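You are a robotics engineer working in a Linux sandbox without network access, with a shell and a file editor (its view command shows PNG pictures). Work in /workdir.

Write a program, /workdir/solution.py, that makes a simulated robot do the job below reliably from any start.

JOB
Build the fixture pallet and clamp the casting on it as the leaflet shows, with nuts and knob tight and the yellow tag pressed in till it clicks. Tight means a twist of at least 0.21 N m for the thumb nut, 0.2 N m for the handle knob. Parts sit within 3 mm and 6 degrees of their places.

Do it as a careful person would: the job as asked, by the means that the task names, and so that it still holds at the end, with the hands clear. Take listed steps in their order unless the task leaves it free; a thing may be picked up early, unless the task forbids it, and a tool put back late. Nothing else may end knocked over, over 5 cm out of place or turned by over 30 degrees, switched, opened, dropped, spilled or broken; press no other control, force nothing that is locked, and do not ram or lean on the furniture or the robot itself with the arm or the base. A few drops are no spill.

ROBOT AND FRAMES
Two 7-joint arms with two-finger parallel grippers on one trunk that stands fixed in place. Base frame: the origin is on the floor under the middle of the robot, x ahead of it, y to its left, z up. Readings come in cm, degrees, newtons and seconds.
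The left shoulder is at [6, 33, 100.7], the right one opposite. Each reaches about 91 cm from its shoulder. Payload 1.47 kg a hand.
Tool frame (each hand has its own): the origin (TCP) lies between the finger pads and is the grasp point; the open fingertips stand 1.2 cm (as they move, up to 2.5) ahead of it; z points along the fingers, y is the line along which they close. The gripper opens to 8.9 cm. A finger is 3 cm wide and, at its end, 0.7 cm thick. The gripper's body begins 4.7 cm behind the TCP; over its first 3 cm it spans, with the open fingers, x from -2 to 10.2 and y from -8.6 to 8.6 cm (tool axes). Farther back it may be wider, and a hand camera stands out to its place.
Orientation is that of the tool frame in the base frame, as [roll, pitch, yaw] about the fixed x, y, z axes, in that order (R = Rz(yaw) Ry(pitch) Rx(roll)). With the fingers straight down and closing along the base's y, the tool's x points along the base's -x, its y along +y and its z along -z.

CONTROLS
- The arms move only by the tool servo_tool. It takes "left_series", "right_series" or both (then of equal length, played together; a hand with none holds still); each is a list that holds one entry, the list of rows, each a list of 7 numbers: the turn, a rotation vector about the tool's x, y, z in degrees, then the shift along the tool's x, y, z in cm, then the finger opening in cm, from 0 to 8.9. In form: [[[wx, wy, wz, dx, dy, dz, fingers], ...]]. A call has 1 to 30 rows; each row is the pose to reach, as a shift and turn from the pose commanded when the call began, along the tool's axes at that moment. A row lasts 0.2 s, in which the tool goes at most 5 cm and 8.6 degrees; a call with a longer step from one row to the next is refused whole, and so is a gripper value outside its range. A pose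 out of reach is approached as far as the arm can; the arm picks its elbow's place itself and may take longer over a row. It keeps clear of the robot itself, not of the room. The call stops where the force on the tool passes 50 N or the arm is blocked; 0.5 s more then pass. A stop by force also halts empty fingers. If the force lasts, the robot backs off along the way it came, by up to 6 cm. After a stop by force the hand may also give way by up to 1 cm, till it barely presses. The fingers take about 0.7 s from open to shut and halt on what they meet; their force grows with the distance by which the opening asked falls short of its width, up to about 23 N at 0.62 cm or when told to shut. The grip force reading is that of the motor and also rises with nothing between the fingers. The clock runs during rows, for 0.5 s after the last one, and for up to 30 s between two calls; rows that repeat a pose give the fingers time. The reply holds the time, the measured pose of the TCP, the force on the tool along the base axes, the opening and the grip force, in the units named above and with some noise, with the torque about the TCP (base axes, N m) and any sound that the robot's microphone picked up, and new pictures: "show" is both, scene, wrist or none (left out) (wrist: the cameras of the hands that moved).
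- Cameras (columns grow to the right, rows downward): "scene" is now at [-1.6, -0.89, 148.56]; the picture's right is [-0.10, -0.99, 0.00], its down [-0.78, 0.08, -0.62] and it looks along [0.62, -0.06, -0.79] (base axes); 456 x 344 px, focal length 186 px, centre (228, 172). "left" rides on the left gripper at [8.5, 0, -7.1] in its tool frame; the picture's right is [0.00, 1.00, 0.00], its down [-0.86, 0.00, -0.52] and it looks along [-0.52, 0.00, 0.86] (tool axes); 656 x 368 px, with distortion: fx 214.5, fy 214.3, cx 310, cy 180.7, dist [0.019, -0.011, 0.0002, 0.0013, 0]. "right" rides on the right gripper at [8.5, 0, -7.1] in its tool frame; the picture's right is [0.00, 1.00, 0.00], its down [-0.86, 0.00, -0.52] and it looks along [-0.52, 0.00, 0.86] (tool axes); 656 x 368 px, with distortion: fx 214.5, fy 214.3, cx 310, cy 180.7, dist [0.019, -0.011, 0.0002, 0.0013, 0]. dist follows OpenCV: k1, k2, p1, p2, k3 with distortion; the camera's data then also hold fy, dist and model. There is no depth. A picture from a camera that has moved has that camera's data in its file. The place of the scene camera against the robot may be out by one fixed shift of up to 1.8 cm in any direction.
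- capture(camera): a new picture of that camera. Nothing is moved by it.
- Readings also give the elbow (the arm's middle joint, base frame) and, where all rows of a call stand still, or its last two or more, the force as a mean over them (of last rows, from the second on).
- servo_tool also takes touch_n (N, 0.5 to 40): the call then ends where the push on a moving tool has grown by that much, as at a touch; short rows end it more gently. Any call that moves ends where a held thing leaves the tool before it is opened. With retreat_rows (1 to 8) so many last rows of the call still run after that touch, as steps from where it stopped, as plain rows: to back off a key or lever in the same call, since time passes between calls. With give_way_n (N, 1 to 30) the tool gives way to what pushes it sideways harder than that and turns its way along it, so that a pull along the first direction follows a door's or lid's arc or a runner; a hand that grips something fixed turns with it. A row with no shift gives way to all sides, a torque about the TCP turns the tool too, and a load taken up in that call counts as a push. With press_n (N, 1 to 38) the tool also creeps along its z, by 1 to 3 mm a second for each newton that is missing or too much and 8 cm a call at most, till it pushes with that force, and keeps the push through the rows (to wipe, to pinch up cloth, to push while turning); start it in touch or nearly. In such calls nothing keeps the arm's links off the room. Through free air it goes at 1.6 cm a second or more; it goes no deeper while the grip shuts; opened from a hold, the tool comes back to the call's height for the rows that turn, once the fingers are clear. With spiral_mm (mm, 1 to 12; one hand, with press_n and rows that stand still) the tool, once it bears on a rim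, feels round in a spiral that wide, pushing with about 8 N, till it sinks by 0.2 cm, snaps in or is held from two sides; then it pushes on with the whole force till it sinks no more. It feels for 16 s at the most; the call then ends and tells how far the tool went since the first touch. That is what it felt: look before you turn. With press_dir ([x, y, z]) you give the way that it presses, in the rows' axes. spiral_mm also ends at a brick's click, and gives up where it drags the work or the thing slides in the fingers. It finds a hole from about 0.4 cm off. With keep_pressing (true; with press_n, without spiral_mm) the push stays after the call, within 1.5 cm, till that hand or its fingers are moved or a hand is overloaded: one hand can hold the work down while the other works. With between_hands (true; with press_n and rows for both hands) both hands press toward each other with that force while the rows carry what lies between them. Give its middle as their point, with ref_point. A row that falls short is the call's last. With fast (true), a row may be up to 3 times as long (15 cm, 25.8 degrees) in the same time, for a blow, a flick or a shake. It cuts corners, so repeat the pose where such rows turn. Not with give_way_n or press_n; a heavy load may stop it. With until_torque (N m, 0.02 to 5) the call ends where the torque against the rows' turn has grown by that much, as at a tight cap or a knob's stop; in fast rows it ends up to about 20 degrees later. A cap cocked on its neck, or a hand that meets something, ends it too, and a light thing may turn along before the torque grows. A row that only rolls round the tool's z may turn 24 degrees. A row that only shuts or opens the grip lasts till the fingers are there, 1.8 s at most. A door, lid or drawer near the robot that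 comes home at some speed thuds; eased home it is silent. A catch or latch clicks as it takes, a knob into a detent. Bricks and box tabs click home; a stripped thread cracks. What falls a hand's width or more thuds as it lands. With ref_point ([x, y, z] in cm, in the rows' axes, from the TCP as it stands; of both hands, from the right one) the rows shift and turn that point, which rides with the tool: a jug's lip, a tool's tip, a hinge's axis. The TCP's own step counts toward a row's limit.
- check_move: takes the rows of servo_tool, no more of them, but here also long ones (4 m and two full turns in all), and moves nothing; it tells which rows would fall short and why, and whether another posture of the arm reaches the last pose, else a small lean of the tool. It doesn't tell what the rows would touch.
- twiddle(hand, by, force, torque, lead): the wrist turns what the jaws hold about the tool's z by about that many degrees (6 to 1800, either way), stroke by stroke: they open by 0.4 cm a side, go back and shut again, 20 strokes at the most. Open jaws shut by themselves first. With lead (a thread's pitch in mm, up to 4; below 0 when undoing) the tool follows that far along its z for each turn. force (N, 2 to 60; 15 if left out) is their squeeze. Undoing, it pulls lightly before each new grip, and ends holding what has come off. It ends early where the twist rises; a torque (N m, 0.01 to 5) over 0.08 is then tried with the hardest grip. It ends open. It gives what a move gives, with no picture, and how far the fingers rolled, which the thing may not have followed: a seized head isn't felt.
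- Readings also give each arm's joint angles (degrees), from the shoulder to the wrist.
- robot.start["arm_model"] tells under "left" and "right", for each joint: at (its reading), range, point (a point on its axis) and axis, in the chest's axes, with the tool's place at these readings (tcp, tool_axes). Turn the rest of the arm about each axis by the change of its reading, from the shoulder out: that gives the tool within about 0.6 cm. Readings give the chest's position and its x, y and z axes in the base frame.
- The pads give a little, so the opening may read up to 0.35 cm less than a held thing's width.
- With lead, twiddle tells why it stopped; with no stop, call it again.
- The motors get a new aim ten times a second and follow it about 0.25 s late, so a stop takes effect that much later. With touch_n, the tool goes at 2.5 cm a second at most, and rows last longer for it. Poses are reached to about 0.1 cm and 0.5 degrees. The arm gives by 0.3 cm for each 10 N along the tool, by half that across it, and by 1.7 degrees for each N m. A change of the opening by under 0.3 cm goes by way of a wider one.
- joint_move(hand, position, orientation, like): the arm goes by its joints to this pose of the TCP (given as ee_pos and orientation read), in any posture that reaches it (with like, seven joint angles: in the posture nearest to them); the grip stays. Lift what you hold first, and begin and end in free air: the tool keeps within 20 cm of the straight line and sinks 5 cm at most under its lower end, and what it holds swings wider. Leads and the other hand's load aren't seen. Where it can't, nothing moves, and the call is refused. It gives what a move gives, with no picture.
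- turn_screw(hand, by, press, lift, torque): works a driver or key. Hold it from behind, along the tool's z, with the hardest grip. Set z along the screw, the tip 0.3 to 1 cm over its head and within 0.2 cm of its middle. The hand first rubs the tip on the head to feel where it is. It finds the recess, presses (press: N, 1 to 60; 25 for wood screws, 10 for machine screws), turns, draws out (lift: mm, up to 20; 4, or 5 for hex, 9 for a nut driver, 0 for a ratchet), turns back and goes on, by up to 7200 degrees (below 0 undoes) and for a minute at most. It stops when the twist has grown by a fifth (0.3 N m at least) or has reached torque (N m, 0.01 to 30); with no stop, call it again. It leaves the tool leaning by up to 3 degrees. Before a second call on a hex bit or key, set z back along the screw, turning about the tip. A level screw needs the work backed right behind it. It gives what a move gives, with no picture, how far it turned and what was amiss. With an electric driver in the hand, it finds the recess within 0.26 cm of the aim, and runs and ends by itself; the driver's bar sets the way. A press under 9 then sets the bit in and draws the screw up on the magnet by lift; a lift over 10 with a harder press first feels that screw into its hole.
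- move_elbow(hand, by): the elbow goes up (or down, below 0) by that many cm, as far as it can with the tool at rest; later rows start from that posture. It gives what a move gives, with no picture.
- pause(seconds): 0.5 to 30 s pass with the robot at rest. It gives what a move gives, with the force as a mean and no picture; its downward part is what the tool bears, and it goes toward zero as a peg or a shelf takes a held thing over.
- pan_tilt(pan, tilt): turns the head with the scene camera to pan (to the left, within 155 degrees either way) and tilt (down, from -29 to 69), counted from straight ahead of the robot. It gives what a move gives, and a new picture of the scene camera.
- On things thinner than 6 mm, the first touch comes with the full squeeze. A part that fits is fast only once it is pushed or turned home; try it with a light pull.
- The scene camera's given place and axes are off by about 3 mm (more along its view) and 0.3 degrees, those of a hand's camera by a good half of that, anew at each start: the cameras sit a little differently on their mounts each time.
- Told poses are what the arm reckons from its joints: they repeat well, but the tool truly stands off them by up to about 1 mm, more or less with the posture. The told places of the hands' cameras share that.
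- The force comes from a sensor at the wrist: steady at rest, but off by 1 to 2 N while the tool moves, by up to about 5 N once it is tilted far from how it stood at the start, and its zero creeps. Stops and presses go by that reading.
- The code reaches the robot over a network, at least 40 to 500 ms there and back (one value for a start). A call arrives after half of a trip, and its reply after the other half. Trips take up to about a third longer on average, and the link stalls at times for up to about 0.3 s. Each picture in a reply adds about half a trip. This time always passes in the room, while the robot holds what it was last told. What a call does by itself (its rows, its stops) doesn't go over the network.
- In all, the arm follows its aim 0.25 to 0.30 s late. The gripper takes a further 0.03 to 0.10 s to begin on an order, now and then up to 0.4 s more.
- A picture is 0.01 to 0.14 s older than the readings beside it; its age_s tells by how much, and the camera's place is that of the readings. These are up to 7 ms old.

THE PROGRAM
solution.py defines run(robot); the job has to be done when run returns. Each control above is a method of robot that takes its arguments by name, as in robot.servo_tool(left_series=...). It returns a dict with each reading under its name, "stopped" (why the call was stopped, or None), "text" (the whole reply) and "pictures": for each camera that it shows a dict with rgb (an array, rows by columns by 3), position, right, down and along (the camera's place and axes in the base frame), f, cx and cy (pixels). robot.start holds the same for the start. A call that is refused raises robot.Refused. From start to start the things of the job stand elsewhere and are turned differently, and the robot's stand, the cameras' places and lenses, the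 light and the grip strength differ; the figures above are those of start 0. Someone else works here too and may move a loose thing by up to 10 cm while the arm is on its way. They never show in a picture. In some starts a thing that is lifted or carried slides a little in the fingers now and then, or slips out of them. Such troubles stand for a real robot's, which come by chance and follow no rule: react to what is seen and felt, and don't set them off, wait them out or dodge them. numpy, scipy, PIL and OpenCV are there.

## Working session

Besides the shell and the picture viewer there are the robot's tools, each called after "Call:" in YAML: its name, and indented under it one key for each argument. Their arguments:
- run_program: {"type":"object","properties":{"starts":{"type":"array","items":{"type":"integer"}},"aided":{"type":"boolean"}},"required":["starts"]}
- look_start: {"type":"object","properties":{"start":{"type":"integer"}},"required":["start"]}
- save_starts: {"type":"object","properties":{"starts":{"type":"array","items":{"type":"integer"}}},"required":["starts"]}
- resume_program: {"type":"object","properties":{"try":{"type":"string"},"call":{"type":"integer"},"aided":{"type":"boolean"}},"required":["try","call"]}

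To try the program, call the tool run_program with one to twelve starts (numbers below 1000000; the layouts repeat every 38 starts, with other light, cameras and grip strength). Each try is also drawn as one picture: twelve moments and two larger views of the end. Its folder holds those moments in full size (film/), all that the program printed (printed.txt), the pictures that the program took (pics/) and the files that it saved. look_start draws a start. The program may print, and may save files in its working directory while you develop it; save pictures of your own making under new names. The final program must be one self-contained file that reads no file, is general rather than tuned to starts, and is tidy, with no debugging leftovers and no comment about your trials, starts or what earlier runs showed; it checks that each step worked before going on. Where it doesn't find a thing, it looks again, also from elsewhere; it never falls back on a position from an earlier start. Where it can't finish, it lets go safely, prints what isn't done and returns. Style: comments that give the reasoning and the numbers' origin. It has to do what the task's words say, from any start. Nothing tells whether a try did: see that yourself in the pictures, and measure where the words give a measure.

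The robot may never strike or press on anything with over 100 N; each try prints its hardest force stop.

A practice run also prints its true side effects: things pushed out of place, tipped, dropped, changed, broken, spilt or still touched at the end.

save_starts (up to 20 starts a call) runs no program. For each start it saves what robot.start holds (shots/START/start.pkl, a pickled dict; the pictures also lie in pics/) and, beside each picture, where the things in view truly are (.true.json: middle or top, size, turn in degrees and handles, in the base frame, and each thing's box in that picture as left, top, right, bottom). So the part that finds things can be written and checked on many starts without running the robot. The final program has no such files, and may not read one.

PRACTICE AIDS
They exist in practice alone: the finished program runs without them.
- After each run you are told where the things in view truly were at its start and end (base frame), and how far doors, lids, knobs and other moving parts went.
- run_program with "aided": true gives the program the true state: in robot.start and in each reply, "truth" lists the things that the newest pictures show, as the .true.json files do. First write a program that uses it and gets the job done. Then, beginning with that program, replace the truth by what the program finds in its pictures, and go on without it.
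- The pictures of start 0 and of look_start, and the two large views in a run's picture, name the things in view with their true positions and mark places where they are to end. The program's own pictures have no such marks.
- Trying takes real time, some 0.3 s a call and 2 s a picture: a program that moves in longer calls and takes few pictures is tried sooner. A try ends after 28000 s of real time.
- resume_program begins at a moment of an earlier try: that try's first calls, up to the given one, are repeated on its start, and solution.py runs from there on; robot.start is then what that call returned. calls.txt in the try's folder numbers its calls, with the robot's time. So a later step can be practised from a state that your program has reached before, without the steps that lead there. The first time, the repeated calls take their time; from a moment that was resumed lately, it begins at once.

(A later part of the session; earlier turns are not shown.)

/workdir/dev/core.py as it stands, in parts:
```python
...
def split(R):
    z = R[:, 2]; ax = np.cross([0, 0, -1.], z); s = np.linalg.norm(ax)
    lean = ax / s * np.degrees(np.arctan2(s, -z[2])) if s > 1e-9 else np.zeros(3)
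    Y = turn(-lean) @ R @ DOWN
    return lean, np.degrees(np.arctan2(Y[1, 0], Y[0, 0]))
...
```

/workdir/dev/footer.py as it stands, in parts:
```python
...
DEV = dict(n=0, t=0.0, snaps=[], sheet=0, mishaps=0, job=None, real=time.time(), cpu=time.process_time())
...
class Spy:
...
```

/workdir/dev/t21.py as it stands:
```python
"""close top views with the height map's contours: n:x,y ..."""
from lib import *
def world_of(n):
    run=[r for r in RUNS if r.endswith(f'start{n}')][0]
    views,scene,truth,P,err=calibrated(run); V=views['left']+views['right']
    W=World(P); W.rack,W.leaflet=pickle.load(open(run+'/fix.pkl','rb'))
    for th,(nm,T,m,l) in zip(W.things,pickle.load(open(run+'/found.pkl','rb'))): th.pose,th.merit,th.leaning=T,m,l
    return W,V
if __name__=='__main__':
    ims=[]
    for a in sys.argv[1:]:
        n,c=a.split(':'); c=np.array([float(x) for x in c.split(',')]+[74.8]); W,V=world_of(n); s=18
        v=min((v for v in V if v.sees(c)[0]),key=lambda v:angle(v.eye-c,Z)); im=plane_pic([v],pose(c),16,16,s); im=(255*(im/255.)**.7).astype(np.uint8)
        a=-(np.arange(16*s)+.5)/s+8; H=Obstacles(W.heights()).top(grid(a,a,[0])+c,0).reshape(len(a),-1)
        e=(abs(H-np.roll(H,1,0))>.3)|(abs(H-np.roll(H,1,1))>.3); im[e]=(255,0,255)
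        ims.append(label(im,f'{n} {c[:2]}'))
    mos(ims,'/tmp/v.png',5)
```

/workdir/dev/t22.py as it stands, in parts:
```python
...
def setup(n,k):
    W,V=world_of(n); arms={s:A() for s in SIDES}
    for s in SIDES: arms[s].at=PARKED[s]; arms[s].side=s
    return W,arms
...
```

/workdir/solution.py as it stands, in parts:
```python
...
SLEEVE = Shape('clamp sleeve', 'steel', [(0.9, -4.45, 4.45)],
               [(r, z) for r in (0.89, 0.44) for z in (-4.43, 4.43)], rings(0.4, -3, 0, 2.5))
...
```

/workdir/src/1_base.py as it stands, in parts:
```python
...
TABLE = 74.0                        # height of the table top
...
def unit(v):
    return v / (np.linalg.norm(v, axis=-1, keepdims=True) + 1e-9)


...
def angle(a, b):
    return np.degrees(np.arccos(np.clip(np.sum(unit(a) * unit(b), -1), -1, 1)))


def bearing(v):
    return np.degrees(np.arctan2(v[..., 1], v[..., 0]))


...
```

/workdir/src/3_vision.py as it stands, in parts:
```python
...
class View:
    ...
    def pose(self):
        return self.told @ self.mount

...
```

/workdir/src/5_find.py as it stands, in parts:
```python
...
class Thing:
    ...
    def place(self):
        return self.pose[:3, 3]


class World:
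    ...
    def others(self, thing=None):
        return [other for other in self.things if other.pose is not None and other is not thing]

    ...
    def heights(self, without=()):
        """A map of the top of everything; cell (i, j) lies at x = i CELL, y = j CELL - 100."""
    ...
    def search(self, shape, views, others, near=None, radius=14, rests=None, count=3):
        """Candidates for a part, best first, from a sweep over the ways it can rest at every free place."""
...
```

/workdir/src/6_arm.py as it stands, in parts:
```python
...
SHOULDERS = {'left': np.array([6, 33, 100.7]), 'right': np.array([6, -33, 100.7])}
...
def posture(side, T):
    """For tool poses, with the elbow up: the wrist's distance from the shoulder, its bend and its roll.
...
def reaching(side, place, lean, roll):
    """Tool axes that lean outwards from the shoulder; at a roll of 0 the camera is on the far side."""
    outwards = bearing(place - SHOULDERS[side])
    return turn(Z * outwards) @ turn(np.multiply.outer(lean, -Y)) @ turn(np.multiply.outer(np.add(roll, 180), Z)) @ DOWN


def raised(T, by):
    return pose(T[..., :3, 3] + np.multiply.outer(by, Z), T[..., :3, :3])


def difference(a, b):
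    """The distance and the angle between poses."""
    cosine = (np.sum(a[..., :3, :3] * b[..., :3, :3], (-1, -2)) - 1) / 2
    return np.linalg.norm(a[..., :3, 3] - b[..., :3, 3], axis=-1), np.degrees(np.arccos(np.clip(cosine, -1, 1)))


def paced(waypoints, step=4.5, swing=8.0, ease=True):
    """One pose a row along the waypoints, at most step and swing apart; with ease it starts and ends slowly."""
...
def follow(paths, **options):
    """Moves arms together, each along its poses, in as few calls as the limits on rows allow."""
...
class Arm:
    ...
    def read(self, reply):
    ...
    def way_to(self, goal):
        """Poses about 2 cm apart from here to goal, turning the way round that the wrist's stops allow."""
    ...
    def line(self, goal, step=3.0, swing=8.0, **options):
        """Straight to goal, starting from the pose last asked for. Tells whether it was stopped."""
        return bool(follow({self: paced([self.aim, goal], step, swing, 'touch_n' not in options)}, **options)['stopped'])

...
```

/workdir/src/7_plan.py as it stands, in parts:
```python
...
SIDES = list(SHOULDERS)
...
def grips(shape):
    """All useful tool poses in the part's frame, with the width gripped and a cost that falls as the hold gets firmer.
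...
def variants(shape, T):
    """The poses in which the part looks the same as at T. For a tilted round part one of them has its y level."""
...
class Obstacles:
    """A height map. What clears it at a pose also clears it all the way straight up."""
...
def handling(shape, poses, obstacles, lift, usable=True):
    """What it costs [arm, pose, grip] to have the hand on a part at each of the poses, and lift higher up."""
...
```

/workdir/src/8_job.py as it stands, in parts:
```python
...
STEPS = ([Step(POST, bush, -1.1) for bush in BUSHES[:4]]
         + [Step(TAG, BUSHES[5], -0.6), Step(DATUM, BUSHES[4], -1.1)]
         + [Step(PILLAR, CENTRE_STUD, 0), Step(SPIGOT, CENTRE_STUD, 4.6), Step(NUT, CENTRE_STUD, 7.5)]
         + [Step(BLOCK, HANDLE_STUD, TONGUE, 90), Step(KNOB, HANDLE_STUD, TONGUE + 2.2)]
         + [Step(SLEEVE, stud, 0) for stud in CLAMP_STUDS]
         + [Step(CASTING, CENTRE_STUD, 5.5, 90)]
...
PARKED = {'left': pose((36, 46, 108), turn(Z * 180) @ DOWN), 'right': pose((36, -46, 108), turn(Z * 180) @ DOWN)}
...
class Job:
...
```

```bash
cd /workdir/dev; cat > t23.py <<'E'
"""what binds at the start: n:step:x,y"""
from t22 import *
for a in sys.argv[1:]:
    n,k,c=a.split(':'); k=int(k); c=np.array([float(x) for x in c.split(',')]); W,arms=setup(n,k); st=STEPS[k]; sh=st.shape
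    th=min((t for t in W.things if t.shape is sh and t.pose is not None),key=lambda t:np.linalg.norm(t.place[:2]-c))
    print('==',a,sh.name,th.place,th.pose[:3,2],'rack',W.rack[:3,3])
    starts=variants(sh,th.pose)
    def cost(H,lift=11):
        t=handling(sh,starts,Obstacles(H),lift)+grips(sh)[2]
        if not np.isfinite(t.min()): return 'inf'
        k,p,g=np.unravel_index(t.argmin(),t.shape); T=starts[p]@grips(sh)[0][g]
        return f'{t.min():.1f} {SIDES[k]} lean {angle(T[:3,2],-Z):.0f} az {bearing(T[:3,2]):.0f} post {np.round(posture(SIDES[k],T),0)}'
    print('  now',cost(W.heights([th])),'| lift 3',cost(W.heights([th]),3),'| free table',cost(np.full_like(W.heights(),TABLE)),'| no things',cost(W.heights(W.things)))
    print('  no sleeves',cost(W.heights([th]+[t for t in W.things if t.shape is SLEEVE])))
    for o in W.others(th):
        if np.linalg.norm(o.place-th.place)<28:
            c=cost(W.heights([th,o]))
            if c!='inf': print('   without',o.shape.name,o.place,c)
E
python t23.py 5:3:84,-37 6:5:83,-29.5 11:6:83,-35 18:4:90,-34 26:3:91,-18 26:5:84.5,0 31:4:77,-29.6 18:15:58.7,-43.4
```

```text
== 5:3:84,-37 rest post [ 83.81 -36.85  75.05] [ 1.   -0.04  0.  ] rack [ 63.9  -28.5   74.77]
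  now inf | lift 3 inf | free table 2.3 right lean 30 az -3 post [59. 19.  1.] | no things 2.3 right lean 30 az -3 post [59. 19.  1.]
  no sleeves 2.3 right lean 30 az -3 post [59. 19.  1.]
   without clamp sleeve [ 75.91 -38.93  80.05] 3.6 right lean 30 az -3 post [61. 23.  1.]
== 6:5:83,-29.5 datum ball [ 83.28 -29.49  76.7 ] [0. 0. 1.] rack [ 64.09 -18.46  74.81]
  now inf | lift 3 inf | free table 0.8 right lean 30 az -30 post [ 60.  33. -60.] | no things 0.8 right lean 30 az -30 post [ 60.  33. -60.]
  no sleeves 0.8 right lean 30 az -30 post [ 60.  33. -60.]
   without clamp sleeve [ 76.09 -28.97  80.05] 1.0 right lean 30 az 30 post [  60.   29. -127.]
== 11:6:83,-35 centre pillar [ 83.23 -34.8   75.78] [-0.99  0.11  0.  ] rack [ 62.12 -23.09  74.81]
  now inf | lift 3 inf | free table 1.7 right lean 30 az -6 post [ 59.  19. -12.] | no things 1.7 right lean 30 az -6 post [ 59.  19. -12.]
  no sleeves 1.7 right lean 30 az -6 post [ 59.  19. -12.]
   without clamp sleeve [ 74.23 -33.45  80.05] 2.0 right lean 30 az -6 post [ 59.  20. -12.]
== 18:4:90,-34 tag [ 90.26 -33.76  74.85] [0. 0. 1.] rack [ 58.94 -28.42  74.8 ]
  now inf | lift 3 inf | free table 3.5 right lean 60 az 30 post [ 63.  30. 107.] | no things 3.5 right lean 60 az 30 post [ 63.  30. 107.]
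  no sleeves 3.5 right lean 60 az 30 post [ 63.  30. 107.]
   without clamp sleeve [ 70.94 -38.92  80.05] 3.5 right lean 60 az 30 post [ 63.  30. 107.]
   without centre pillar [ 74.03 -26.13  77.9 ] 3.5 right lean 60 az -30 post [  63.   29. -108.]
== 26:3:91,-18 rest post [ 91.39 -18.28  77.3 ] [0. 0. 1.] rack [ 63.91 -23.54  74.82]
  now inf | lift 3 inf | free table inf | no things inf
  no sleeves inf
== 26:5:84.5,0 datum ball [84.47 -0.41 76.7 ] [0. 0. 1.] rack [ 63.91 -23.54  74.82]
  now inf | lift 3 inf | free table inf | no things inf
  no sleeves inf
== 31:4:77,-29.6 tag [ 77.07 -29.6   74.85] [0. 0. 1.] rack [ 58.9  -28.49  74.8 ]
  now inf | lift 3 inf | free table 0.4 right lean 15 az 15 post [58. 36. 17.] | no things 0.4 right lean 15 az -0 post [57. 35. -4.]
  no sleeves 0.4 right lean 15 az -0 post [57. 35. -4.]
   without clamp sleeve [ 70.92 -32.02  80.05] 0.4 right lean 15 az -0 post [57. 35. -4.]
== 18:15:58.7,-43.4 clamp finger [ 58.72 -43.43  74.5 ] [0. 0. 1.] rack [ 58.94 -28.42  74.8 ]
  now inf | lift 3 inf | free table 0.7 right lean 0 az 0 post [46. 38.  2.] | no things inf
  no sleeves inf
```

```bash
cd /workdir/dev; python t21.py 18:58.7,-43.4 18:42,-34.3 31:73.8,-43.4 2:57.4,-17.9 6:65.3,-36.7 3:46.6,-3.2 6:56.5,-1.6 9:48.1,-8 21:44.3,-2.2 22:58.5,-1.3
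```

```text
(no output)
```

View /tmp/v.png

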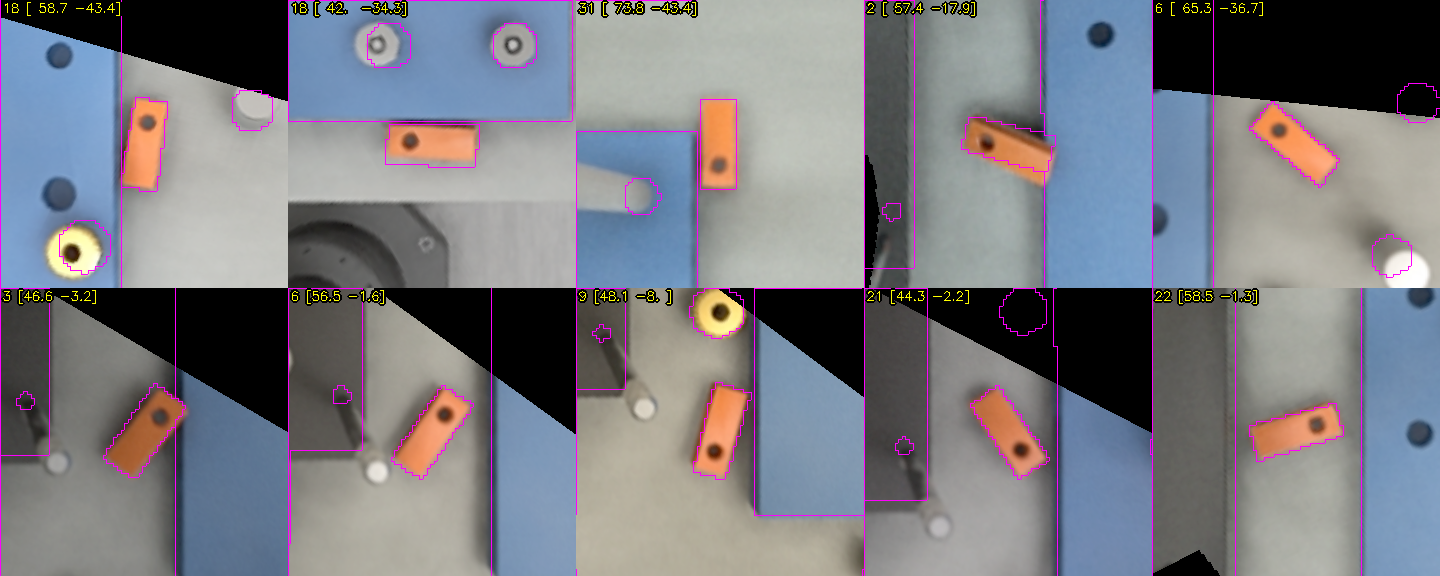

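```bash
cd /workdir; ls runs; grep -h -i "heard" runs/*/calls.log | sed 's/.*\(heard[^|]*\).*/\1/I' | sort | uniq -c; grep -H "press " runs/*/notes.txt | cut -c1-200
```

```text
002_start1
004_start0
005_start14
006_start14
007_start14
008_start0
008_start23
008_start32
008_start5
009_start14
010_start14
011_start1
011_start11
011_start12
011_start21
011_start22
011_start24
011_start3
011_start33
011_start4
011_start6
011_start8
011_start9
012_start12
012_start23
012_start4
012_start8
013_start12
013_start23
013_start4
013_start8
014_start12
014_start23
014_start4
014_start8
015_start10
015_start13
015_start14
015_start15
015_start16
015_start17
015_start18
015_start19
015_start2
015_start20
015_start25
015_start7
016_start26
016_start27
016_start28
016_start29
016_start30
016_start31
016_start34
016_start35
016_start36
016_start37
      4 heard: pop
      1 heard: snap
      4 heard: snap 
runs/013_start12/notes.txt:[257 471s cpu27]   press 15 [-0.29  0.24 -0.3   0.  ] 
runs/013_start12/notes.txt:[258 473s cpu27]   press 25 [-0.27  0.26 -0.32  0.  ] 
runs/013_start12/notes.txt:[259 474s cpu27]   press 35 [-0.26  0.26 -0.32  0.  ] 
runs/013_start23/notes.txt:[131 350s cpu38]   press 15 [ 0.08 -0.12 -0.11  0.  ] 
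runs/013_start23/notes.txt:[132 353s cpu38]   press 25 [ 0.1  -0.1  -0.15  0.  ] 
runs/013_start23/notes.txt:[133 354s cpu38]   press 35 [ 0.1  -0.1  -0.15  0.  ] 
runs/013_start8/notes.txt:[229 486s cpu30]   press 15 [ 0.02  0.06 -0.17  0.  ] 
runs/013_start8/notes.txt:[230 489s cpu30]   press 25 [ 0.02  0.07 -0.18  0.  ] 
runs/013_start8/notes.txt:[231 492s cpu30]   press 35 [ 0.03  0.07 -0.18  0.  ] 
```

```bash
cd /workdir; cat dev/s.py dev/n.sh dev/c.sh dev/build.py; r=$(ls -d runs/013_*start0 2>/dev/null || ls -d runs/013_* | head -1); grep -n "===\|END" $r/notes.txt | cut -c1-100
```

```text
"""compact summary of runs: s.py 013 [start]"""
import sys,glob,re
for d in sorted(glob.glob(f'/workdir/runs/{sys.argv[1]}_start{sys.argv[2] if len(sys.argv)>2 else "*"}')):
    print('##',d.split('/')[-1]); out=[];cur=None
    for l in open(d+'/notes.txt'):
        m=re.match(r'\[(\d+) (\d+)s cpu(\d+)\] +(.*)',l)
        if not m: continue
        n,t,_,x=m.groups(); t=int(t)
        if x.startswith('=== step') or x.startswith('END'):
            real=float(x.split()[-1])
            if cur: out.append(f"{cur['h']}@{cur['n']} {t-cur['t']}s/{real-cur['r']:.0f} "+re.sub(r'(p{4,})',lambda m:f'p*{len(m.group(1))} ',cur['e']))
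            cur=dict(h=x.split()[2]+x.split()[-3][:4] if x[0]=='=' else '',t=t,n=n,e='',r=real)
        elif cur is None: continue
        elif x.startswith('gripped'): cur['e']+='G'
        elif x.startswith('insert'): cur['e']+='p'
        elif x.startswith('second look'): cur['e']+='2'
        elif x.startswith('thread'): cur['e']+='t'
        elif x.startswith('stroke'): cur['e']+='.'
        elif x.startswith('slide'): cur['e']+=' SLIDE '
        elif x.startswith('fitted'): cur['e']+=' ['+' '.join(x.split()[-2:])+']'
        elif x.startswith(('MISHAP','CRASH','REFUSED','the tag','seek','survey again','notice')): cur['e']+=f' <{n}:{x[:48]}> '
    print(' | '.join(out))
#!/bin/bash
# n.sh run from to [pattern to drop]: notes of steps from..to
awk -v a="=== step $2 " -v b="=== step $(($3+1)) " 'index($0,a){p=1} index($0,b){p=0} p' /workdir/runs/$1/notes.txt | grep -v "^    <" | grep -v "${4:-stroke\|bush}" | sed 's/ cpu[0-9]*//; s/z\[-*0\. *-*0\. *1\.\] //; s/final //; s/-0\. /0 /g; s/0\. /0 /g; s/  */ /g; s/rest post/post/; s/thumb nut/nut/; s/clamp //; s/insert peck/peck/' | cut -c1-165
#!/bin/bash
# c.sh run from to: calls
sed -n "$2,$3p" /workdir/runs/$1/calls.log | sed "s/ real=[0-9]*//; s/_series//; s/servo_tool //; s/ j=\[[^]]*\]//; s/-0\.0\([],]\)/0\1/g; s/\.0\([],]\)/\1/g; s/,//g; s/'//g; s/rows last//; s/the force on the tool changed by as much as was asked/touch/; s/ (\(left\|right\) hand)//; s/stopped in row/STOP/" | cut -c1-${4:-210}
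"""build.py final | build.py [steps=0,1,2] [mishaps=3] [state=runs/x/state05.pkl] [extra=file.py]"""
import sys, glob, base64, zlib, pickle
src=''.join(open(f).read() for f in sorted(glob.glob('/workdir/src/[0-9]*.py')))
if sys.argv[1:]==['final']:
    src=''.join(l for l in src.splitlines(True) if not l.rstrip().endswith('# dev'))
else:
    c=dict(a.split('=') for a in sys.argv[1:]); C={}
    if 'steps' in c:
        C['steps']=[i for p in c['steps'].split(',') for i in range(int(p.split('-')[0]),int(p.split('-')[-1])+1)]
    if 'mishaps' in c: C['mishaps']=int(c['mishaps'])
    if 'state' in c:
        b=open(c['state'],'rb').read(); C['state']=base64.b64encode(zlib.compress(b)).decode(); print('resume at call',pickle.loads(b)['n'])
    src+=f'\nCONFIG = {C!r}\n'+open('/workdir/dev/footer.py').read()
    if 'extra' in c: src+=open(c['extra']).read()
compile(src,'s','exec'); open('/workdir/solution.py','w').write(src); print(len(src.splitlines()),'lines')
22:[11 37s cpu16] === step 0 rest post real 73
35:[24 87s cpu18] === step 1 rest post real 116
54:[57 149s cpu20] === step 2 rest post real 181
69:[72 184s cpu22] === step 3 rest post real 214
127:[211 396s cpu26] === step 4 tag real 477
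155:[263 485s cpu27] === step 5 datum ball real 623
165:[274 513s cpu28] === step 6 centre pillar real 670
175:[286 541s cpu30] === step 7 locating spigot real 723
185:[301 575s cpu31] === step 8 thumb nut real 790
206:[359 707s cpu33] === step 9 handle block real 1123
216:[373 740s cpu34] === step 10 handle knob real 1177
237:[429 861s cpu36] === step 11 clamp sleeve real 1417
248:[443 903s cpu39] === step 12 clamp sleeve real 1461
258:[461 944s cpu40] === step 13 casting real 1519
268:[477 983s cpu42] === step 14 clamp finger real 1556
283:[492 1021s cpu44] === step 15 clamp finger real 1598
298:[506 1062s cpu46] === step 16 clamp washer real 1654
308:[518 1086s cpu47] === step 17 clamp washer real 1690
321:[540 1126s cpu48] === step 18 thumb nut real 1766
360:[627 1316s cpu57] === step 19 thumb nut real 2292
544:[931 1968s cpu98] END real 3367.21
```

```bash
cd /workdir; grep -H -i "heard" runs/*/calls.log | sed 's/_series//; s/ j=\[[^]]*\]//' | cut -c1-330; dev/c.sh 013_start8 224 236 260
```

```text
runs/013_start23/calls.log:133 t=353.9 real=405 servo_tool {'right': '1rows last [-0.0, -0.0, 0.0, 0.0, -0.0, 0.0, 0.0]', 'touch_n': 35} p=[42.53, 12.38, 79.78] o=[-180.0, -5.0, 120.0] F=[-8.5, -7.6, 23.0] T=[-0.56, -0.03, 0.0] gap=2.42 heard: snap
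runs/013_start23/calls.log:134 t=356.0 real=408 servo_tool {'right': '1rows last [-0.0, -0.0, 0.0, 0.0, -0.0, 0.0, 3.22]'} p=[42.5, 12.36, 79.83] o=[-180.0, -5.0, 120.1] F=[0.4, 0.1, 0.1] T=[-0.02, 0.06, 0.01] gap=3.25 heard: pop
runs/013_start8/calls.log:228 t=483.4 real=550 servo_tool {'right': '9rows last [-0.0, 0.0, -0.0, -0.0, 0.0, 1.3, 0.0]', 'touch_n': 15} p=[47.63, 7.15, 79.77] o=[179.9, 0.2, -45.1] F=[0.8, 0.8, 0.7] T=[0.06, 0.17, 0.02] gap=2.39 heard: snap | stopped in row 8 (right hand): the force on the tool changed by as much as was asked; t
runs/014_start12/calls.log:152 t=336.9 real=525 servo_tool {'right': '2rows last [0.0, 0.0, -0.0, -0.0, 0.0, 0.0, 0.0]', 'press_n': 6, 'spiral_mm': 3, 'press_dir': [-0.003490651415223733, -0.00523593193213636, 0.9999801999887292]} p=[47.5, 12.16, 79.7] o=[-180.0, 0.2, -59.9] F=[2.4, 2.0, 1.0] T=[-0.24, 0.06, -0.01] gap=2.35  the
runs/014_start12/calls.log:153 t=338.3 real=529 servo_tool {'right': '3rows last [0.0, -0.0, -0.0, -0.0, 0.0, -0.3, 0.0]', 'touch_n': 4} p=[47.47, 12.14, 79.93] o=[-179.8, 0.4, -59.9] F=[1.8, 1.4, -0.5] T=[-0.05, 0.01, -0.01] gap=2.35  heard: pop
runs/014_start8/calls.log:152 t=392.7 real=589 servo_tool {'right': '3rows last [-0.0, 0.0, 0.0, 0.0, 0.0, -0.3, 0.0]', 'touch_n': 4} p=[47.55, 7.14, 79.72] o=[179.8, -0.1, -59.8] F=[0.7, -0.2, -0.3] T=[0.1, 0.16, 0.0] gap=2.39 TRUE[ 0.12 -0.04 -0.05] tilt 0/0 heard: snap | stopped in row 3 (right hand): the force on the tool ch
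runs/014_start8/calls.log:153 t=394.5 real=591 servo_tool {'right': '4rows last [0.0, -0.0, -0.0, 0.0, 0.0, -1.38, 0.0]'} p=[47.52, 7.14, 81.04] o=[179.9, -0.1, -59.9] F=[0.3, -0.7, -0.2] T=[0.11, 0.04, 0.0] gap=2.39 TRUE[-0.01 -0.02 -0.13] tilt 0/0 heard: pop
runs/014_start8/calls.log:157 t=403.8 real=605 servo_tool {'right': '3rows last [-0.0, 0.0, 0.0, 0.0, 0.0, -0.3, 0.0]', 'touch_n': 4} p=[47.56, 7.16, 79.72] o=[179.8, -0.1, -59.8] F=[1.3, -0.4, -0.1] T=[0.12, 0.15, 0.02] gap=2.39 TRUE[-0.01  0.02 -0.05] tilt 0/0 heard: snap | stopped in row 3 (right hand): the force on the tool 
runs/014_start8/calls.log:158 t=405.7 real=609 servo_tool {'right': '4rows last [0.0, -0.0, -0.0, 0.0, 0.0, -1.38, 0.0]'} p=[47.51, 7.18, 81.13] o=[179.9, -0.2, -59.8] F=[0.2, -0.5, -0.1] T=[0.09, 0.04, -0.01] gap=2.39 TRUE[ 0.03 -0.01 -0.14] tilt 0/0 heard: pop
224 t=472.5 {right: 3 [0 0 0 0 0.01 -1.5 0]} p=[58.27 -11.28 78.85] o=[179.9 0.1 -90.4] F=[0.2 -0.5 0.1] T=[0.09 0.04 -0.01] gap=2.39 
225 t=476.8 {right: 16 [0.06 0.13 -45.4 -18.3 10.81 -5.13 0] show: wrist} p=[47.48 7.02 83.95] o=[180 -0.1 -44.6] F=[0.1 -0.7 0.1] T=[0.12 0.03 -0.01] gap=2.39 
226 t=479.0 {right: 4 [0 -0.1 0.4 0.03 -0.13 3.06 0]} p=[47.66 7.07 80.89] o=[-180 -0.1 -45.1] F=[0.2 -0.5 0] T=[0.08 0.03 0] gap=2.39 
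227 t=480.9 {right: 4 [0 0 0 0 0 1.03 0] touch_n: 5} p=[47.61 7.12 79.9] o=[-179.9 0 -45.1] F=[-0.2 1.2 0.9] T=[0.15 0.05 -0.01] gap=2.39 
228 t=483.4 {right: 9 [0 0 0 0 0 1.3 0] touch_n: 15} p=[47.63 7.15 79.77] o=[179.9 0.2 -45.1] F=[0.8 0.8 0.7] T=[0.06 0.17 0.02] gap=2.39 heard: snap | STOP 8: touch; the commanded pose now lies on the rows line as far along as the tool got
229 t=485.8 {right: 9 [0 0 0 -0.08 -0.04 1.22 0] touch_n: 15} p=[47.63 7.15 79.77] o=[179.8 0.2 -45] F=[1.1 0.6 0.3] T=[0.04 0.21 0.03] gap=2.39 STOP 7: touch; the commanded pose now lies on the rows line as far along as the tool got
230 t=488.9 {right: 9 [0 0 0 0 0 1.2 0] touch_n: 25} p=[47.63 7.15 79.76] o=[-180 0.2 -45.1] F=[0.2 -0.1 0.1] T=[0.13 0.08 0.02] gap=2.39 STOP 9: touch; the commanded pose now lies on the rows line as far along as the tool got
231 t=491.6 {right: 8 [0 0 0 0 0 1.18 0] touch_n: 35} p=[47.64 7.15 79.76] o=[-180 0.3 -45] F=[-8.5 -5.9 21.9] T=[-0.07 0.32 0.04] gap=2.39 
232 t=493.4 {right: 1 [0 0 0 0 0 0 3.19]} p=[47.64 7.13 79.75] o=[180 0.4 -45] F=[0.2 -0.5 0.2] T=[0.09 0.04 -0.01] gap=3.16 
233 t=495.5 {right: 5 [0 0 0 0.02 0 -8.88 3.19]} p=[47.65 7.04 87.52] o=[179.7 0 -45] F=[0.4 -0.8 0.1] T=[0.13 0.05 0.01] gap=3.16 
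234 t=497.1 {right: 1 [0 0 0 0 0 0 8.9] show: wrist} p=[47.65 7.05 87.47] o=[179.7 0 -45] F=[0.2 -0.7 0.1] T=[0.13 0.04 0.01] gap=8.87 
235 t=502.3 {right: 18 [0.3 15 0.04 53.43 14.71 1.13 8.9] show: wrist} p=[74.92 -41.23 86.39] o=[-179.7 -15 -45.1] F=[0.2 -0.9 -0.2] T=[0.13 0.02 0.02] gap=8.87 
236 t=504.9 {right: 5 [-0.27 0 -0.1 -0.87 -0.14 3.16 3.2]} p=[74.93 -41.12 83.12] o=[179.9 -15.3 -45] F=[-0.1 -1.1 -0.4] T=[0.18 -0.02 0.04] gap=3.16 
```

```bash
cd /workdir; ls runs/013_start12 runs/013_start8; python dev/s.py 014 | cut -c1-900; grep -c . runs/014_start4/calls.log; grep "SLIDE\|slide" runs/014_*/notes.txt | cut -c1-200 | head
```

```text
runs/013_start12:
calls.log
calls.txt
film
film.png
notes.txt
pics
printed.txt
snaps.pkl
snaps0.jpg
snaps1.jpg
snaps2.jpg
snaps3.jpg
snaps4.jpg
solution.py
state00.pkl
state01.pkl
state02.pkl
state03.pkl
state04.pkl
state05.pkl
state06.pkl
state07.pkl
state08.pkl
state09.pkl
state10.pkl
state11.pkl
state12.pkl
state13.pkl
state14.pkl
state15.pkl
state16.pkl
state17.pkl
state18.pkl
state19.pkl

runs/013_start8:
calls.log
calls.txt
film
film.png
notes.txt
pics
printed.txt
snaps.pkl
snaps0.jpg
snaps1.jpg
snaps2.jpg
solution.py
state00.pkl
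state01.pkl
state02.pkl
state03.pkl
state04.pkl
state05.pkl
state06.pkl
state07.pkl
state08.pkl
state09.pkl
state10.pkl
state11.pkl
state12.pkl
state13.pkl
state14.pkl
state15.pkl
state16.pkl
state17.pkl
state18.pkl
state19.pkl
## 014_start12
0post@11 160s/219 Gpp [0.07 0.13] | 4tag@83 155s/246 Gpp [-0.12 0.11] | 6pill@161 222s/362 Gpp [-0.01 0.23] | 7spig@245 186s/284 Gpp [-0.08 0.15] | 9bloc@321 222s/471 G <327:MISHAP the fingers did not close well on the han> 2 <335:seek <handle block [47.69 33.41 75.1 ] z[0. 0. 1> Gpp [-0.13 -0.26] | 11slee@414 189s/407 Gpp [-0.02 0.01] | 14fing@487 192s/477 2Gppp [2.24 -0.19] | 16wash@574 162s/303 Gpp [-0.05 -0.21]
## 014_start23
0post@12 190s/268 Gpp [-0.09 0.01] | 4tag@90 164s/237 Gp*4  [-0.08 0.08] | 6pill@175 183s/283 Gpp [0.01 0.05] | 7spig@250 176s/282 Gpp [0.02 0.17] | 9bloc@323 186s/385 Gpp [0.01 -0.22] | 11slee@408 207s/468 Gpp [-0.01 0.27] | 14fing@483 330s/662 2Gp*19  <550:MISHAP the clamp finger does not go in>  <553:seek <clamp finger ?>>  <554:seek <clamp finger [61.52 12.55 78.1 ] z[-0.64 -> GGp*5  [-0.01 -0.03] | 16wash@649 184s/390 Gp*7  [0.76 0.11]
## 014_start4
0post@11 166s/232 Gpp [0.02 0.19] | 4tag@97 139s/229 Gppp [0.06 0.27] | 6pill@168 165s/304 Gpp [0.01 0.16] | 7spig@242 174s/300 Gpp [-0.05 0.18] | 9bloc@320 166s/370 Gpp [-0.10 -0.23] | 11slee@394 58s/106 Gp [8.16 None] | 14fing@416 197s/446 2Gp*7  [-0.07 None] | 16wash@509 165s/386 Gpp [-0.12 None]
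## 014_start8
0post@11 228s/320 Gpp [-0.06 -0.09] | 4tag@93 146s/219 Gpp [-0.11 0.25] | 6pill@164 206s/342 2Gpp [7.07 0.00] | 7spig@242 179s/283 Gpp [0.01 0.21] | 9bloc@312 206s/426 Gpp [-0.05 -0.24] | 11slee@391 78s/108 G <402:MISHAP the right arm does not get there>  <409:MISHAP the right arm does not get there>  <416:MISHAP the right arm does not get there>  <423:MISHAP the right arm does not get there>  <430:MISHAP the right arm does not get there> 
588
```

```bash
cd /workdir; grep -o "^[0-9]* t=[0-9.]*\|gap=[0-9.]*\|TRUE.* tilt [0-9./]*" runs/014_start4/calls.log | paste -s -d' ' | sed 's/ \([0-9]* t=\)/\n\1/g' | grep TRUE | head -70
```

```text
18 t=66.5 gap=2.08 TRUE[-0.05  0.06 -0.09] tilt 0/0
19 t=70.4 gap=2.08 TRUE[-0.13  0.04 -0.06] tilt 0/0
20 t=72.0 gap=2.08 TRUE[-0.08  0.04 -0.  ] tilt 0/0
21 t=73.5 gap=2.08 TRUE[-0.12  0.04 -0.06] tilt 0/0
22 t=74.9 gap=2.08 TRUE[-0.09  0.04 -0.01] tilt 0/0
23 t=76.6 gap=2.08 TRUE[-0.09 -0.01 -0.01] tilt 0/0
24 t=77.4 gap=2.08 TRUE[-0.09  0.02  0.01] tilt 0/0
25 t=79.7 gap=2.08 TRUE[-0.04  0.05 -0.04] tilt 0/0
26 t=82.8 gap=2.08 TRUE[-0.11 -0.01 -0.07] tilt 1/0
27 t=83.6 gap=2.08 TRUE[-0.11 -0.   -0.08] tilt 0/0
28 t=85.0 gap=2.08 TRUE[-0.1   0.03 -0.04] tilt 0/0
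29 t=86.5 gap=2.08 TRUE[-0.09 -0.   -0.  ] tilt 0/0
30 t=87.3 gap=2.08 TRUE[-0.11  0.05  0.01] tilt 0/0
31 t=89.3 gap=2.08 TRUE[-0.1   0.05  0.01] tilt 0/0
32 t=92.3 gap=2.08 TRUE[-0.11 -0.    0.01] tilt 1/0
33 t=93.2 gap=2.08 TRUE[-0.1   0.08 -0.08] tilt 1/1
34 t=94.6 gap=2.08 TRUE[-0.12 -0.01 -0.01] tilt 1/1
35 t=96.1 gap=2.08 TRUE[-0.1   0.04 -0.04] tilt 1/1
36 t=96.9 gap=2.08 TRUE[-0.08  0.07  0.01] tilt 1/0
37 t=98.8 gap=2.08 TRUE[-0.08  0.06 -0.03] tilt 1/0
38 t=101.9 gap=2.08 TRUE[-0.14  0.05 -0.05] tilt 0/0
39 t=102.7 gap=2.08 TRUE[-0.12  0.06 -0.04] tilt 0/0
40 t=104.3 gap=2.08 TRUE[-0.14  0.05 -0.05] tilt 0/0
41 t=105.6 gap=2.08 TRUE[-0.04  0.   -0.01] tilt 0/0
42 t=106.4 gap=2.08 TRUE[-0.07  0.07 -0.07] tilt 0/0
43 t=108.6 gap=2.08 TRUE[-0.04  0.02 -0.05] tilt 0/0
44 t=112.4 gap=2.08 TRUE[-0.08  0.02 -0.1 ] tilt 0/0
45 t=113.3 gap=2.08 TRUE[-0.09  0.02 -0.07] tilt 0/0
46 t=114.7 gap=2.08 TRUE[-0.1   0.01 -0.07] tilt 0/0
47 t=116.2 gap=2.08 TRUE[-0.12 -0.02 -0.02] tilt 0/0
48 t=117.2 gap=2.08 TRUE[-0.1   0.01  0.03] tilt 0/0
49 t=119.4 gap=2.08 TRUE[-0.07  0.05  0.01] tilt 1/1
50 t=123.2 gap=2.08 TRUE[-0.13  0.06 -0.05] tilt 4/0
51 t=124.1 gap=2.08 TRUE[-0.14  0.06  0.02] tilt 4/0
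52 t=125.5 gap=2.08 TRUE[-0.12  0.06 -0.04] tilt 4/0
53 t=127.0 gap=2.08 TRUE[-0.1   0.08 -0.06] tilt 4/0
54 t=127.8 gap=2.08 TRUE[-0.11  0.04  0.  ] tilt 4/0
55 t=129.9 gap=2.08 TRUE[-0.12  0.03 -0.02] tilt 4/0
56 t=133.8 gap=2.08 TRUE[-0.07  0.02 -0.02] tilt 6/0
57 t=134.6 gap=2.08 TRUE[-0.05  0.02 -0.06] tilt 6/1
58 t=136.3 gap=2.08 TRUE[-0.08 -0.02 -0.05] tilt 6/1
59 t=137.7 gap=2.08 TRUE[-0.11 -0.03 -0.04] tilt 5/0
60 t=138.6 gap=2.08 TRUE[-0.13  0.03 -0.03] tilt 6/0
61 t=140.2 gap=2.08 TRUE[-0.08 -0.01 -0.04] tilt 6/0
62 t=143.4 gap=2.08 TRUE[-0.04  0.   -0.04] tilt 6/0
63 t=144.8 gap=2.08 TRUE[-0.06  0.06 -0.07] tilt 6/0
64 t=146.0 gap=2.08 TRUE[-0.1   0.06 -0.04] tilt 6/0
65 t=146.9 gap=2.08 TRUE[-0.05 -0.01 -0.04] tilt 6/0
66 t=148.8 gap=2.08 TRUE[-0.12  0.05 -0.04] tilt 6/0
67 t=151.9 gap=2.08 TRUE[-0.11 -0.01 -0.07] tilt 6/0
68 t=153.4 gap=2.08 TRUE[-0.1  -0.   -0.07] tilt 6/0
69 t=154.6 gap=2.08 TRUE[-0.07  0.01 -0.08] tilt 6/0
70 t=155.5 gap=2.08 TRUE[-0.1  -0.02  0.  ] tilt 6/0
71 t=156.3 gap=2.08 TRUE[-0.02  0.04 -0.04] tilt 6/0
72 t=158.1 gap=2.08 TRUE[-0.08 -0.   -0.03] tilt 6/0
73 t=161.2 gap=2.08 TRUE[-0.08  0.08 -0.04] tilt 6/0
74 t=162.6 gap=2.08 TRUE[-0.08  0.1  -0.04] tilt 6/0
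75 t=163.8 gap=2.08 TRUE[-0.08  0.04 -0.05] tilt 6/0
76 t=164.7 gap=2.08 TRUE[-0.14  0.04 -0.08] tilt 6/0
77 t=166.7 gap=2.08 TRUE[-0.1  -0.01 -0.08] tilt 6/0
78 t=171.9 gap=2.08 TRUE[-0.07  0.01  0.  ] tilt 6/1
79 t=172.7 gap=2.08 TRUE[-0.07  0.01 -0.01] tilt 6/1
80 t=174.2 gap=2.08 TRUE[-0.08  0.11 -0.  ] tilt 6/1
81 t=175.0 gap=2.08 TRUE[-0.12  0.04  0.  ] tilt 6/0
82 t=176.6 gap=2.08 TRUE[-0.16  0.03 -0.05] tilt 6/0
83 t=182.0 gap=2.08 TRUE[-0.16  0.05 -0.03] tilt 1/1
84 t=182.9 gap=2.08 TRUE[-0.12 -0.02 -0.01] tilt 1/1
85 t=184.3 gap=2.08 TRUE[-0.11  0.03 -0.02] tilt 1/1
86 t=185.2 gap=2.08 TRUE[-0.13  0.04 -0.01] tilt 1/0
87 t=187.1 gap=2.08 TRUE[-0.09  0.07 -0.05] tilt 1/1
```

```bash
cd /workdir; python - <<'E'
import re,glob
for d in sorted(glob.glob('runs/01[234]_*')):
    prev=None
    for l in open(d+'/calls.log'):
        m=re.search(r'gap=([\d.]+) TRUE\[(.*?)\] tilt ([\d.]+)/(\d+)',l)
        if not m: prev=None; continue
        v=[float(x) for x in m.group(2).split()]
        if prev and max(abs(a-b) for a,b in zip(v,prev))>0.35 and 'touch' not in l and 'spiral' not in l: print(d[5:],l.split()[0],prev,'->',v,m.group(1),m.group(3),re.search(r'\d+rows last \[.*?\]',l).group(0))
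        prev=v
E
```

```text
(no output)
```

```bash
cd /workdir; dev/n.sh 014_start4 11 11 | cut -c1-200| head -30; dev/c.sh 014_start4 402 416 200; grep -h "hold" runs/013_start4/notes.txt | cut -c1-170 | head -12
```

```text
[394 845s] === step 11 sleeve real 1514
[394 845s] plan <sleeve [ 71.09 -22. 80.05] yaw 0 m0.74> right cost 4.6 True lean 45->45 w 1.8 hold [-0.6 0 2.15] goal [72.57 18.58 81.65]
[396 861s] snap25 sleeve look 0.72 was 0.74 [-0.02 -0.04 0 ] TRUE[-0.07 0.05 0.05] tilt 0/0
[396 861s] plan <sleeve [ 71.07 -22.05 80.05] yaw 0 m0.74> right cost 4.1 True lean 45->45 w 1.8 hold [-0.6 0 2.15] goal [72.57 18.58 81.65]
[400 868s] gripped 1.72 [-0.07 0.02 0.07] [-0.04 0 0.14]
[400 868s] snap26 sleeve hold 0.56 TRUE[-0.09 0.03 0.05] tilt 0/0
[402 876s] snap27 sleeve hold 0.13 TRUE[-0.23 -0.21 -2.29] tilt 10/0
[406 881s] peck [0 0.] left 9.78 of 11.55 [0.05 0.06] [-0.3 0 0.6]
[414 894s] snap28 sleeve seated 0.49 [-0.09 -0.02 4.67] 0.0 TRUE[-1.08 -1.65 0.78] tilt 27/0
[416 903s] snap29 sleeve seated 0.18 [-0.1 -0.07 5.41] 0.0 
[416 903s] fitted sleeve 8.16 None
[416 903s] === step 14 finger real 1620
[416 903s] plan <finger [51.01 -5.19 76.1 ] yaw 38 m0.71> left cost 2.8 True lean 15->15 w 4.8 hold [ 1. 0 1.98] goal [71.71 17.89 86.6 ]
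[417 909s] snap30 finger look 0.70 was 0.71 [-0.02 -0.02 0 ] TRUE[-0.09 0.11 0 ] tilt 0/0 yaw 0
[418 915s] second look <finger [51. -5.19 76.1 ] yaw 38 m0.79>
[418 915s] snap31 finger second 0.79 TRUE[-0.1 0.09 0 ] tilt 0/0 yaw 0
[418 915s] snap32 finger second 0.79 TRUE[-0.1 0.09 0 ] tilt 0/0 yaw 0
[418 915s] plan <finger [51. -5.19 76.1 ] yaw 38 m0.79> left cost 2.5 True lean 0->0 w 1.8 hold [ 0 0 2.2] goal [71.71 17.89 86.6 ]
[421 921s] gripped 1.81 [ 0.01 0.02 -0.07] [0.2 0.1 0.26]
[421 921s] snap33 finger hold 0.35 TRUE[ 0.01 -0.01 0 ] tilt 0/0 yaw -0
[424 930s] snap34 finger hold 0.42 TRUE[-0.02 -0.04 -0.04] tilt 0/0 yaw 0
[427 934s] peck [0 0.] left 2.36 of 2.65 [-0.05 -0.04] [-1.2 0.8 0 ]
[431 938s] peck [-0.08 -0.06] left 2.26 of 2.65 [-0.1 0.02] [-0.8 0.7 -0.1]
[434 942s] peck [ 0.02 -0.1 ] left 2.38 of 2.65 [-0.02 -0.03] [-0.9 0.3 0.2]
[437 945s] peck [ 0.1 -0.04] left 2.40 of 2.65 [ 0.05 -0.02] [-1.1 0.6 0.1]
[440 948s] peck [0.08 0.06] left 2.30 of 2.65 [ 0.01 -0.01] [-0.8 0.2 -0.1]
[442 951s] peck [-0.02 0.1 ] left -0.05 of 2.65 [-0.07 0.1 ] [-0.5 -0.3 -0.7]
[445 958s] trial finger twist 0.12 (-8,3)-150 IN TRUE[0.07 0.01 0.05] tilt 0/0 yaw -0
[451 969s] trial finger twist 0.20 (-13,7)-33 (-8,0)-70 F[ 4. -2. -0.] (-8,2)-156 IN TRUE[ 0.1 -0.05 -0.01] tilt 0/1 yaw 0
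[457 979s] trial finger twist 0.30 (-12,-14)-35 (-5,-14)-36 F[1. 3. 3.] (-5,-13)-35 TRUE[ 0.06 -0.05 0 ] tilt 1/1 yaw -0
402 t=875.6 {right: 22 [74.18 0 -74.18 -10.65 -28.74 -26.43 0] show: wrist} p=[71.92 17.57 97.38] o=[179.9 -45.2 60] F=[-0.2 0 2.4] T=[-0.29 0.14 -0.03] gap=1.72 TRUE[-1.84 -0.1   1.4 ] tilt 10/0 
403 t=877.0 {right: 3 [0.1 -0.2 0 -1.25 0 1.35 0]} p=[71.92 17.57 95.41] o=[-179.9 -44.5 59.9] F=[-1.5 -1.4 2.4] T=[-0.39 0.24 -0.02] gap=1.72 TRUE[-1.9  -0.08  1.23] tilt 14/1 
404 t=877.8 {right: 1 [-0.03 0.5 -0.07 0.15 0 -0.04 0]} p=[71.96 17.62 95.38] o=[-179.9 -45.1 59.9] F=[-1.1 -1.8 1.1] T=[-0.4 0.2 -0.02] gap=1.72 TRUE[-1.87 -0.05  1.23] tilt 15/0 
405 t=879.8 {right: 24 [0 0 0 -8.37 0.01 8.34 0] touch_n: 5} p=[72 17.57 93.35] o=[180 -45.1 59.8] F=[-0.7 -0.2 0.8] T=[-0.31 0.16 -0.03] gap=1.72 TRUE[-2.07 -0.09  0.84] tilt 24/0 STOP 7: touch; the 
406 t=881.0 {right: 20 [0 0 0 -6.94 0.07 6.89 0] touch_n: 5} p=[72.01 17.7 93.42] o=[-179.9 -45.2 59.8] F=[-0.3 0 0.6] T=[-0.26 0.14 -0.02] gap=1.72 TRUE[-2.08 -0.08  0.79] tilt 25/0 STOP 3: touch; th
407 t=883.5 {right: 30 [0 0 0 -6.28 0.01 6.26 0] touch_n: 12} p=[72.07 17.6 92.14] o=[179.8 -45.4 59.9] F=[-0.2 0 1.2] T=[-0.3 0.12 -0.04] gap=1.76 TRUE[-2.29 -0.06  0.18] tilt 35/0 STOP 10: touch; th
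408 t=885.3 {right: 29 [0 0 0 -6.05 0.12 6.08 0] touch_n: 12} p=[72.04 17.63 92.05] o=[179.7 -45.6 60.4] F=[-0.2 0.2 0.8] T=[-0.24 0.11 -0.03] gap=1.76 TRUE[-2.24 -0.03  0.1 ] tilt 36/1 STOP 6: touch;
409 t=887.0 {right: 29 [0 0 0 -5.97 0.07 6.02 0] touch_n: 12} p=[72.12 17.59 91.94] o=[-179.8 -45.4 59.9] F=[-0.5 -0.1 1.1] T=[-0.28 0.12 -0.04] gap=1.72 TRUE[-2.29 -0.04  0.04] tilt 37/0 STOP 6: touc
410 t=888.8 {right: 28 [0 0 0 -5.9 0.16 5.95 0] touch_n: 12} p=[72.05 17.57 91.82] o=[180 -45.5 59.9] F=[-0.7 -1.1 1.6] T=[-0.33 0.14 -0.03] gap=1.72 TRUE[-2.28 -0.09  0.02] tilt 38/0 STOP 5: touch; t
411 t=890.7 {right: 28 [0 0 0 -5.85 0.11 5.83 0] touch_n: 12} p=[72.01 17.64 91.8] o=[179.9 -45.6 60] F=[-0.6 -0.7 1.4] T=[-0.27 0.14 -0.02] gap=1.72 TRUE[-2.26 -0.11 -0.13] tilt 39/1 STOP 6: touch; t
412 t=891.7 {right: 1 [0 0 0 0 0 0 2.52]} p=[72.01 17.74 91.78] o=[179.9 -45.6 60] F=[0.3 1.2 0.8] T=[-0.21 0.09 -0.04] gap=2.56 
413 t=892.8 {right: 2 [0 0 0 1.07 0 -1.06 2.52]} p=[71.97 17.75 93.32] o=[179.9 -45.6 60] F=[0.4 0.9 0.9] T=[-0.19 0.11 -0.01] gap=2.56 
414 t=894.2 {right: 1 [0 0 0 0 0 0 8.9] show: wrist} p=[71.98 17.75 93.3] o=[179.9 -45.6 60] F=[0.3 1.2 0.9] T=[-0.23 0.11 -0.03] gap=8.84 
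415 t=899.4 {right: 21 [-23.74 -41.32 56.64 -40.76 0.77 -62.56 8.9]} p=[36.24 -46.07 108.14] o=[-180 0.3 0] F=[0.1 0.7 -0.4] T=[-0.11 0.04 -0.02] gap=8.84 
416 t=903.1 {left: 15 [-17.03 13.8 -76.8 34.19 26.67 17.5 8.9] show: wrist} p=[70.2 19.32 90.39] o=[159.9 -0.3 77.8] F=[-0.2 -0.1 -0.3] T=[0.01 -0.04 -0.01] gap=8.88 
[11 35s cpu17] plan <rest post [66.99 -1.19 77.3 ] z[0. 0. 1.] yaw 0 m0.59> left cost 0.5 final True lean 15->15 w 2.1 hold [-0.21  0.    2.17] goal [70.47 15.03 79.39]
[13 60s cpu18] plan <rest post [66.95 -1.23 77.3 ] z[0. 0. 1.] yaw 0 m0.59> left cost 0.3 final True lean 15->15 w 2.1 hold [-0.21  0.    2.17] goal [70.47 15.03 79.39]
[16 66s cpu18]   snap1 rest post hold 0.68 [-0.1  -0.    0.26] 0.48 0.49 [ 0.02 -0.    0.  ] 0.0 0.68 [-0.1  -0.    0.26] -1.1
[18 72s cpu18]   snap2 rest post hold 0.42 [0. 0. 0.] 0.42 0.45 [-0.    0.    0.03] 0.0 0.37 [-0.59 -0.    0.25] 9.5
[25 82s cpu19] plan <rest post [41.49  8.98 77.3 ] z[0. 0. 1.] yaw 0 m0.68> left cost 0.5 final True lean 15->15 w 2.1 hold [-0.21  0.    2.17] goal [70.49  7.03 79.39]
[26 86s cpu19] plan <rest post [41.44  9.   77.3 ] z[0. 0. 1.] yaw 0 m0.68> left cost 0.3 final True lean 15->15 w 2.1 hold [-0.21  0.    2.17] goal [70.49  7.03 79.39]
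[30 93s cpu20]   snap5 rest post hold 0.47 [-0.05  0.    0.  ] 0.37 0.47 [-0.05  0.    0.  ] 0.0 0.52 [-0.14 -0.    0.14] -0.4
[32 99s cpu20]   snap6 rest post hold 0.41 [0. 0. 0.] 0.41 0.42 [ 0.    0.   -0.05] 0.0 0.49 [ 0.05 -0.    0.05] -2.0
[37 106s cpu20] plan <rest post [ 57.9  -37.47  77.3 ] z[0. 0. 1.] yaw 0 m0.67> right cost 0.6 final True lean 15->15 w 2.1 hold [0.21 0.   0.97] goal [55.67 15.   79.39]
[39 115s cpu21] plan <rest post [ 57.82 -37.47  77.3 ] z[0. 0. 1.] yaw 0 m0.67> right cost 0.4 final True lean 15->15 w 2.1 hold [0.21 0.   0.97] goal [55.67 15.   79.39]
[43 122s cpu21]   snap9 rest post hold 0.52 [-0.06  0.   -0.  ] 0.47 0.52 [-0.06  0.   -0.  ] 0.0 0.64 [-0.16  0.    0.03] 0.8
[50 132s cpu22] plan <rest post [ 57.82 -37.72  77.3 ] z[0. 0. 1.] yaw 0 m0.65> right cost 0.5 final True lean 15->15 w 2.1 hold [0.21 0.   0.97] goal [55.67 15.   79.39]
```

```bash
cd /workdir; cat > dev/x3.py <<'E'

def run(robot):
    job=Job(Spy(robot)); DEV['job']=job; arm=job.arms['right']; robot=job.robot
    follow({a: paced(a.way_to(PARKED[s])) for s, a in job.arms.items()})
    print({s:a.reply[s+'_joint angles'] for s,a in job.arms.items()})
    print({k:(np.round(v['range'],0).tolist()) for k,v in enumerate(robot.start['arm_model']['right']['joints'])} if 'joints' in robot.start['arm_model']['right'] else robot.start['arm_model']['right'].keys())
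    place=np.array([80,-18,84.]); 
    for lean,roll in ((60,0),(45,60),(60,90),(60,150),(45,0)):
        ax=reaching('right',place,lean,roll); out=unit((place-SHOULDERS['right'])*(1,1,0))
        Ts=pose(place+np.outer(np.arange(-5,20,.05),out),ax); d,b,r=posture('right',Ts)
        goal=Ts[np.argmax(d>60)]; arm.aim=arm.at; follow({arm:paced(arm.way_to(goal))})
        for want in (62,63,63.5,64,64.4):
            i=np.argmax(d>want); arm.aim=arm.at; arm.line(Ts[i],1.0)
            print(lean,roll,want,f'bend {b[i]:.0f} miss',np.round(difference(arm.at,Ts[i]),2),arm.reply['right_joint angles'],(arm.reply['stopped'] or '')[:60])
        arm.aim=arm.at; arm.line(goal,2)
    arm.aim=arm.at; follow({arm:paced(arm.way_to(PARKED['right']))}); print(arm.reply['right_joint angles'])
    for like in ([-140,33,140,125,-14,86,-8],[12.4,-33.9,-25.7,125.5,-14.2,85.8,-8.3]):
        try:
            r=robot.joint_move(hand='right',position=[36,-46,108],orientation=[180,0,0],like=like); print(r['time_s'],r['right_joint angles'],r['right_ee_pos'],r['right_orientation'],r['stopped'])
        except robot.Refused as e: print('refused',e)
    arm.read(r); arm.aim=arm.at; arm.line(raised(arm.at,-3)); print(arm.at[:3,3],arm.reply['right_joint angles'])
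E
python dev/build.py extra=dev/x3.py
```

```text
2023 lines
```

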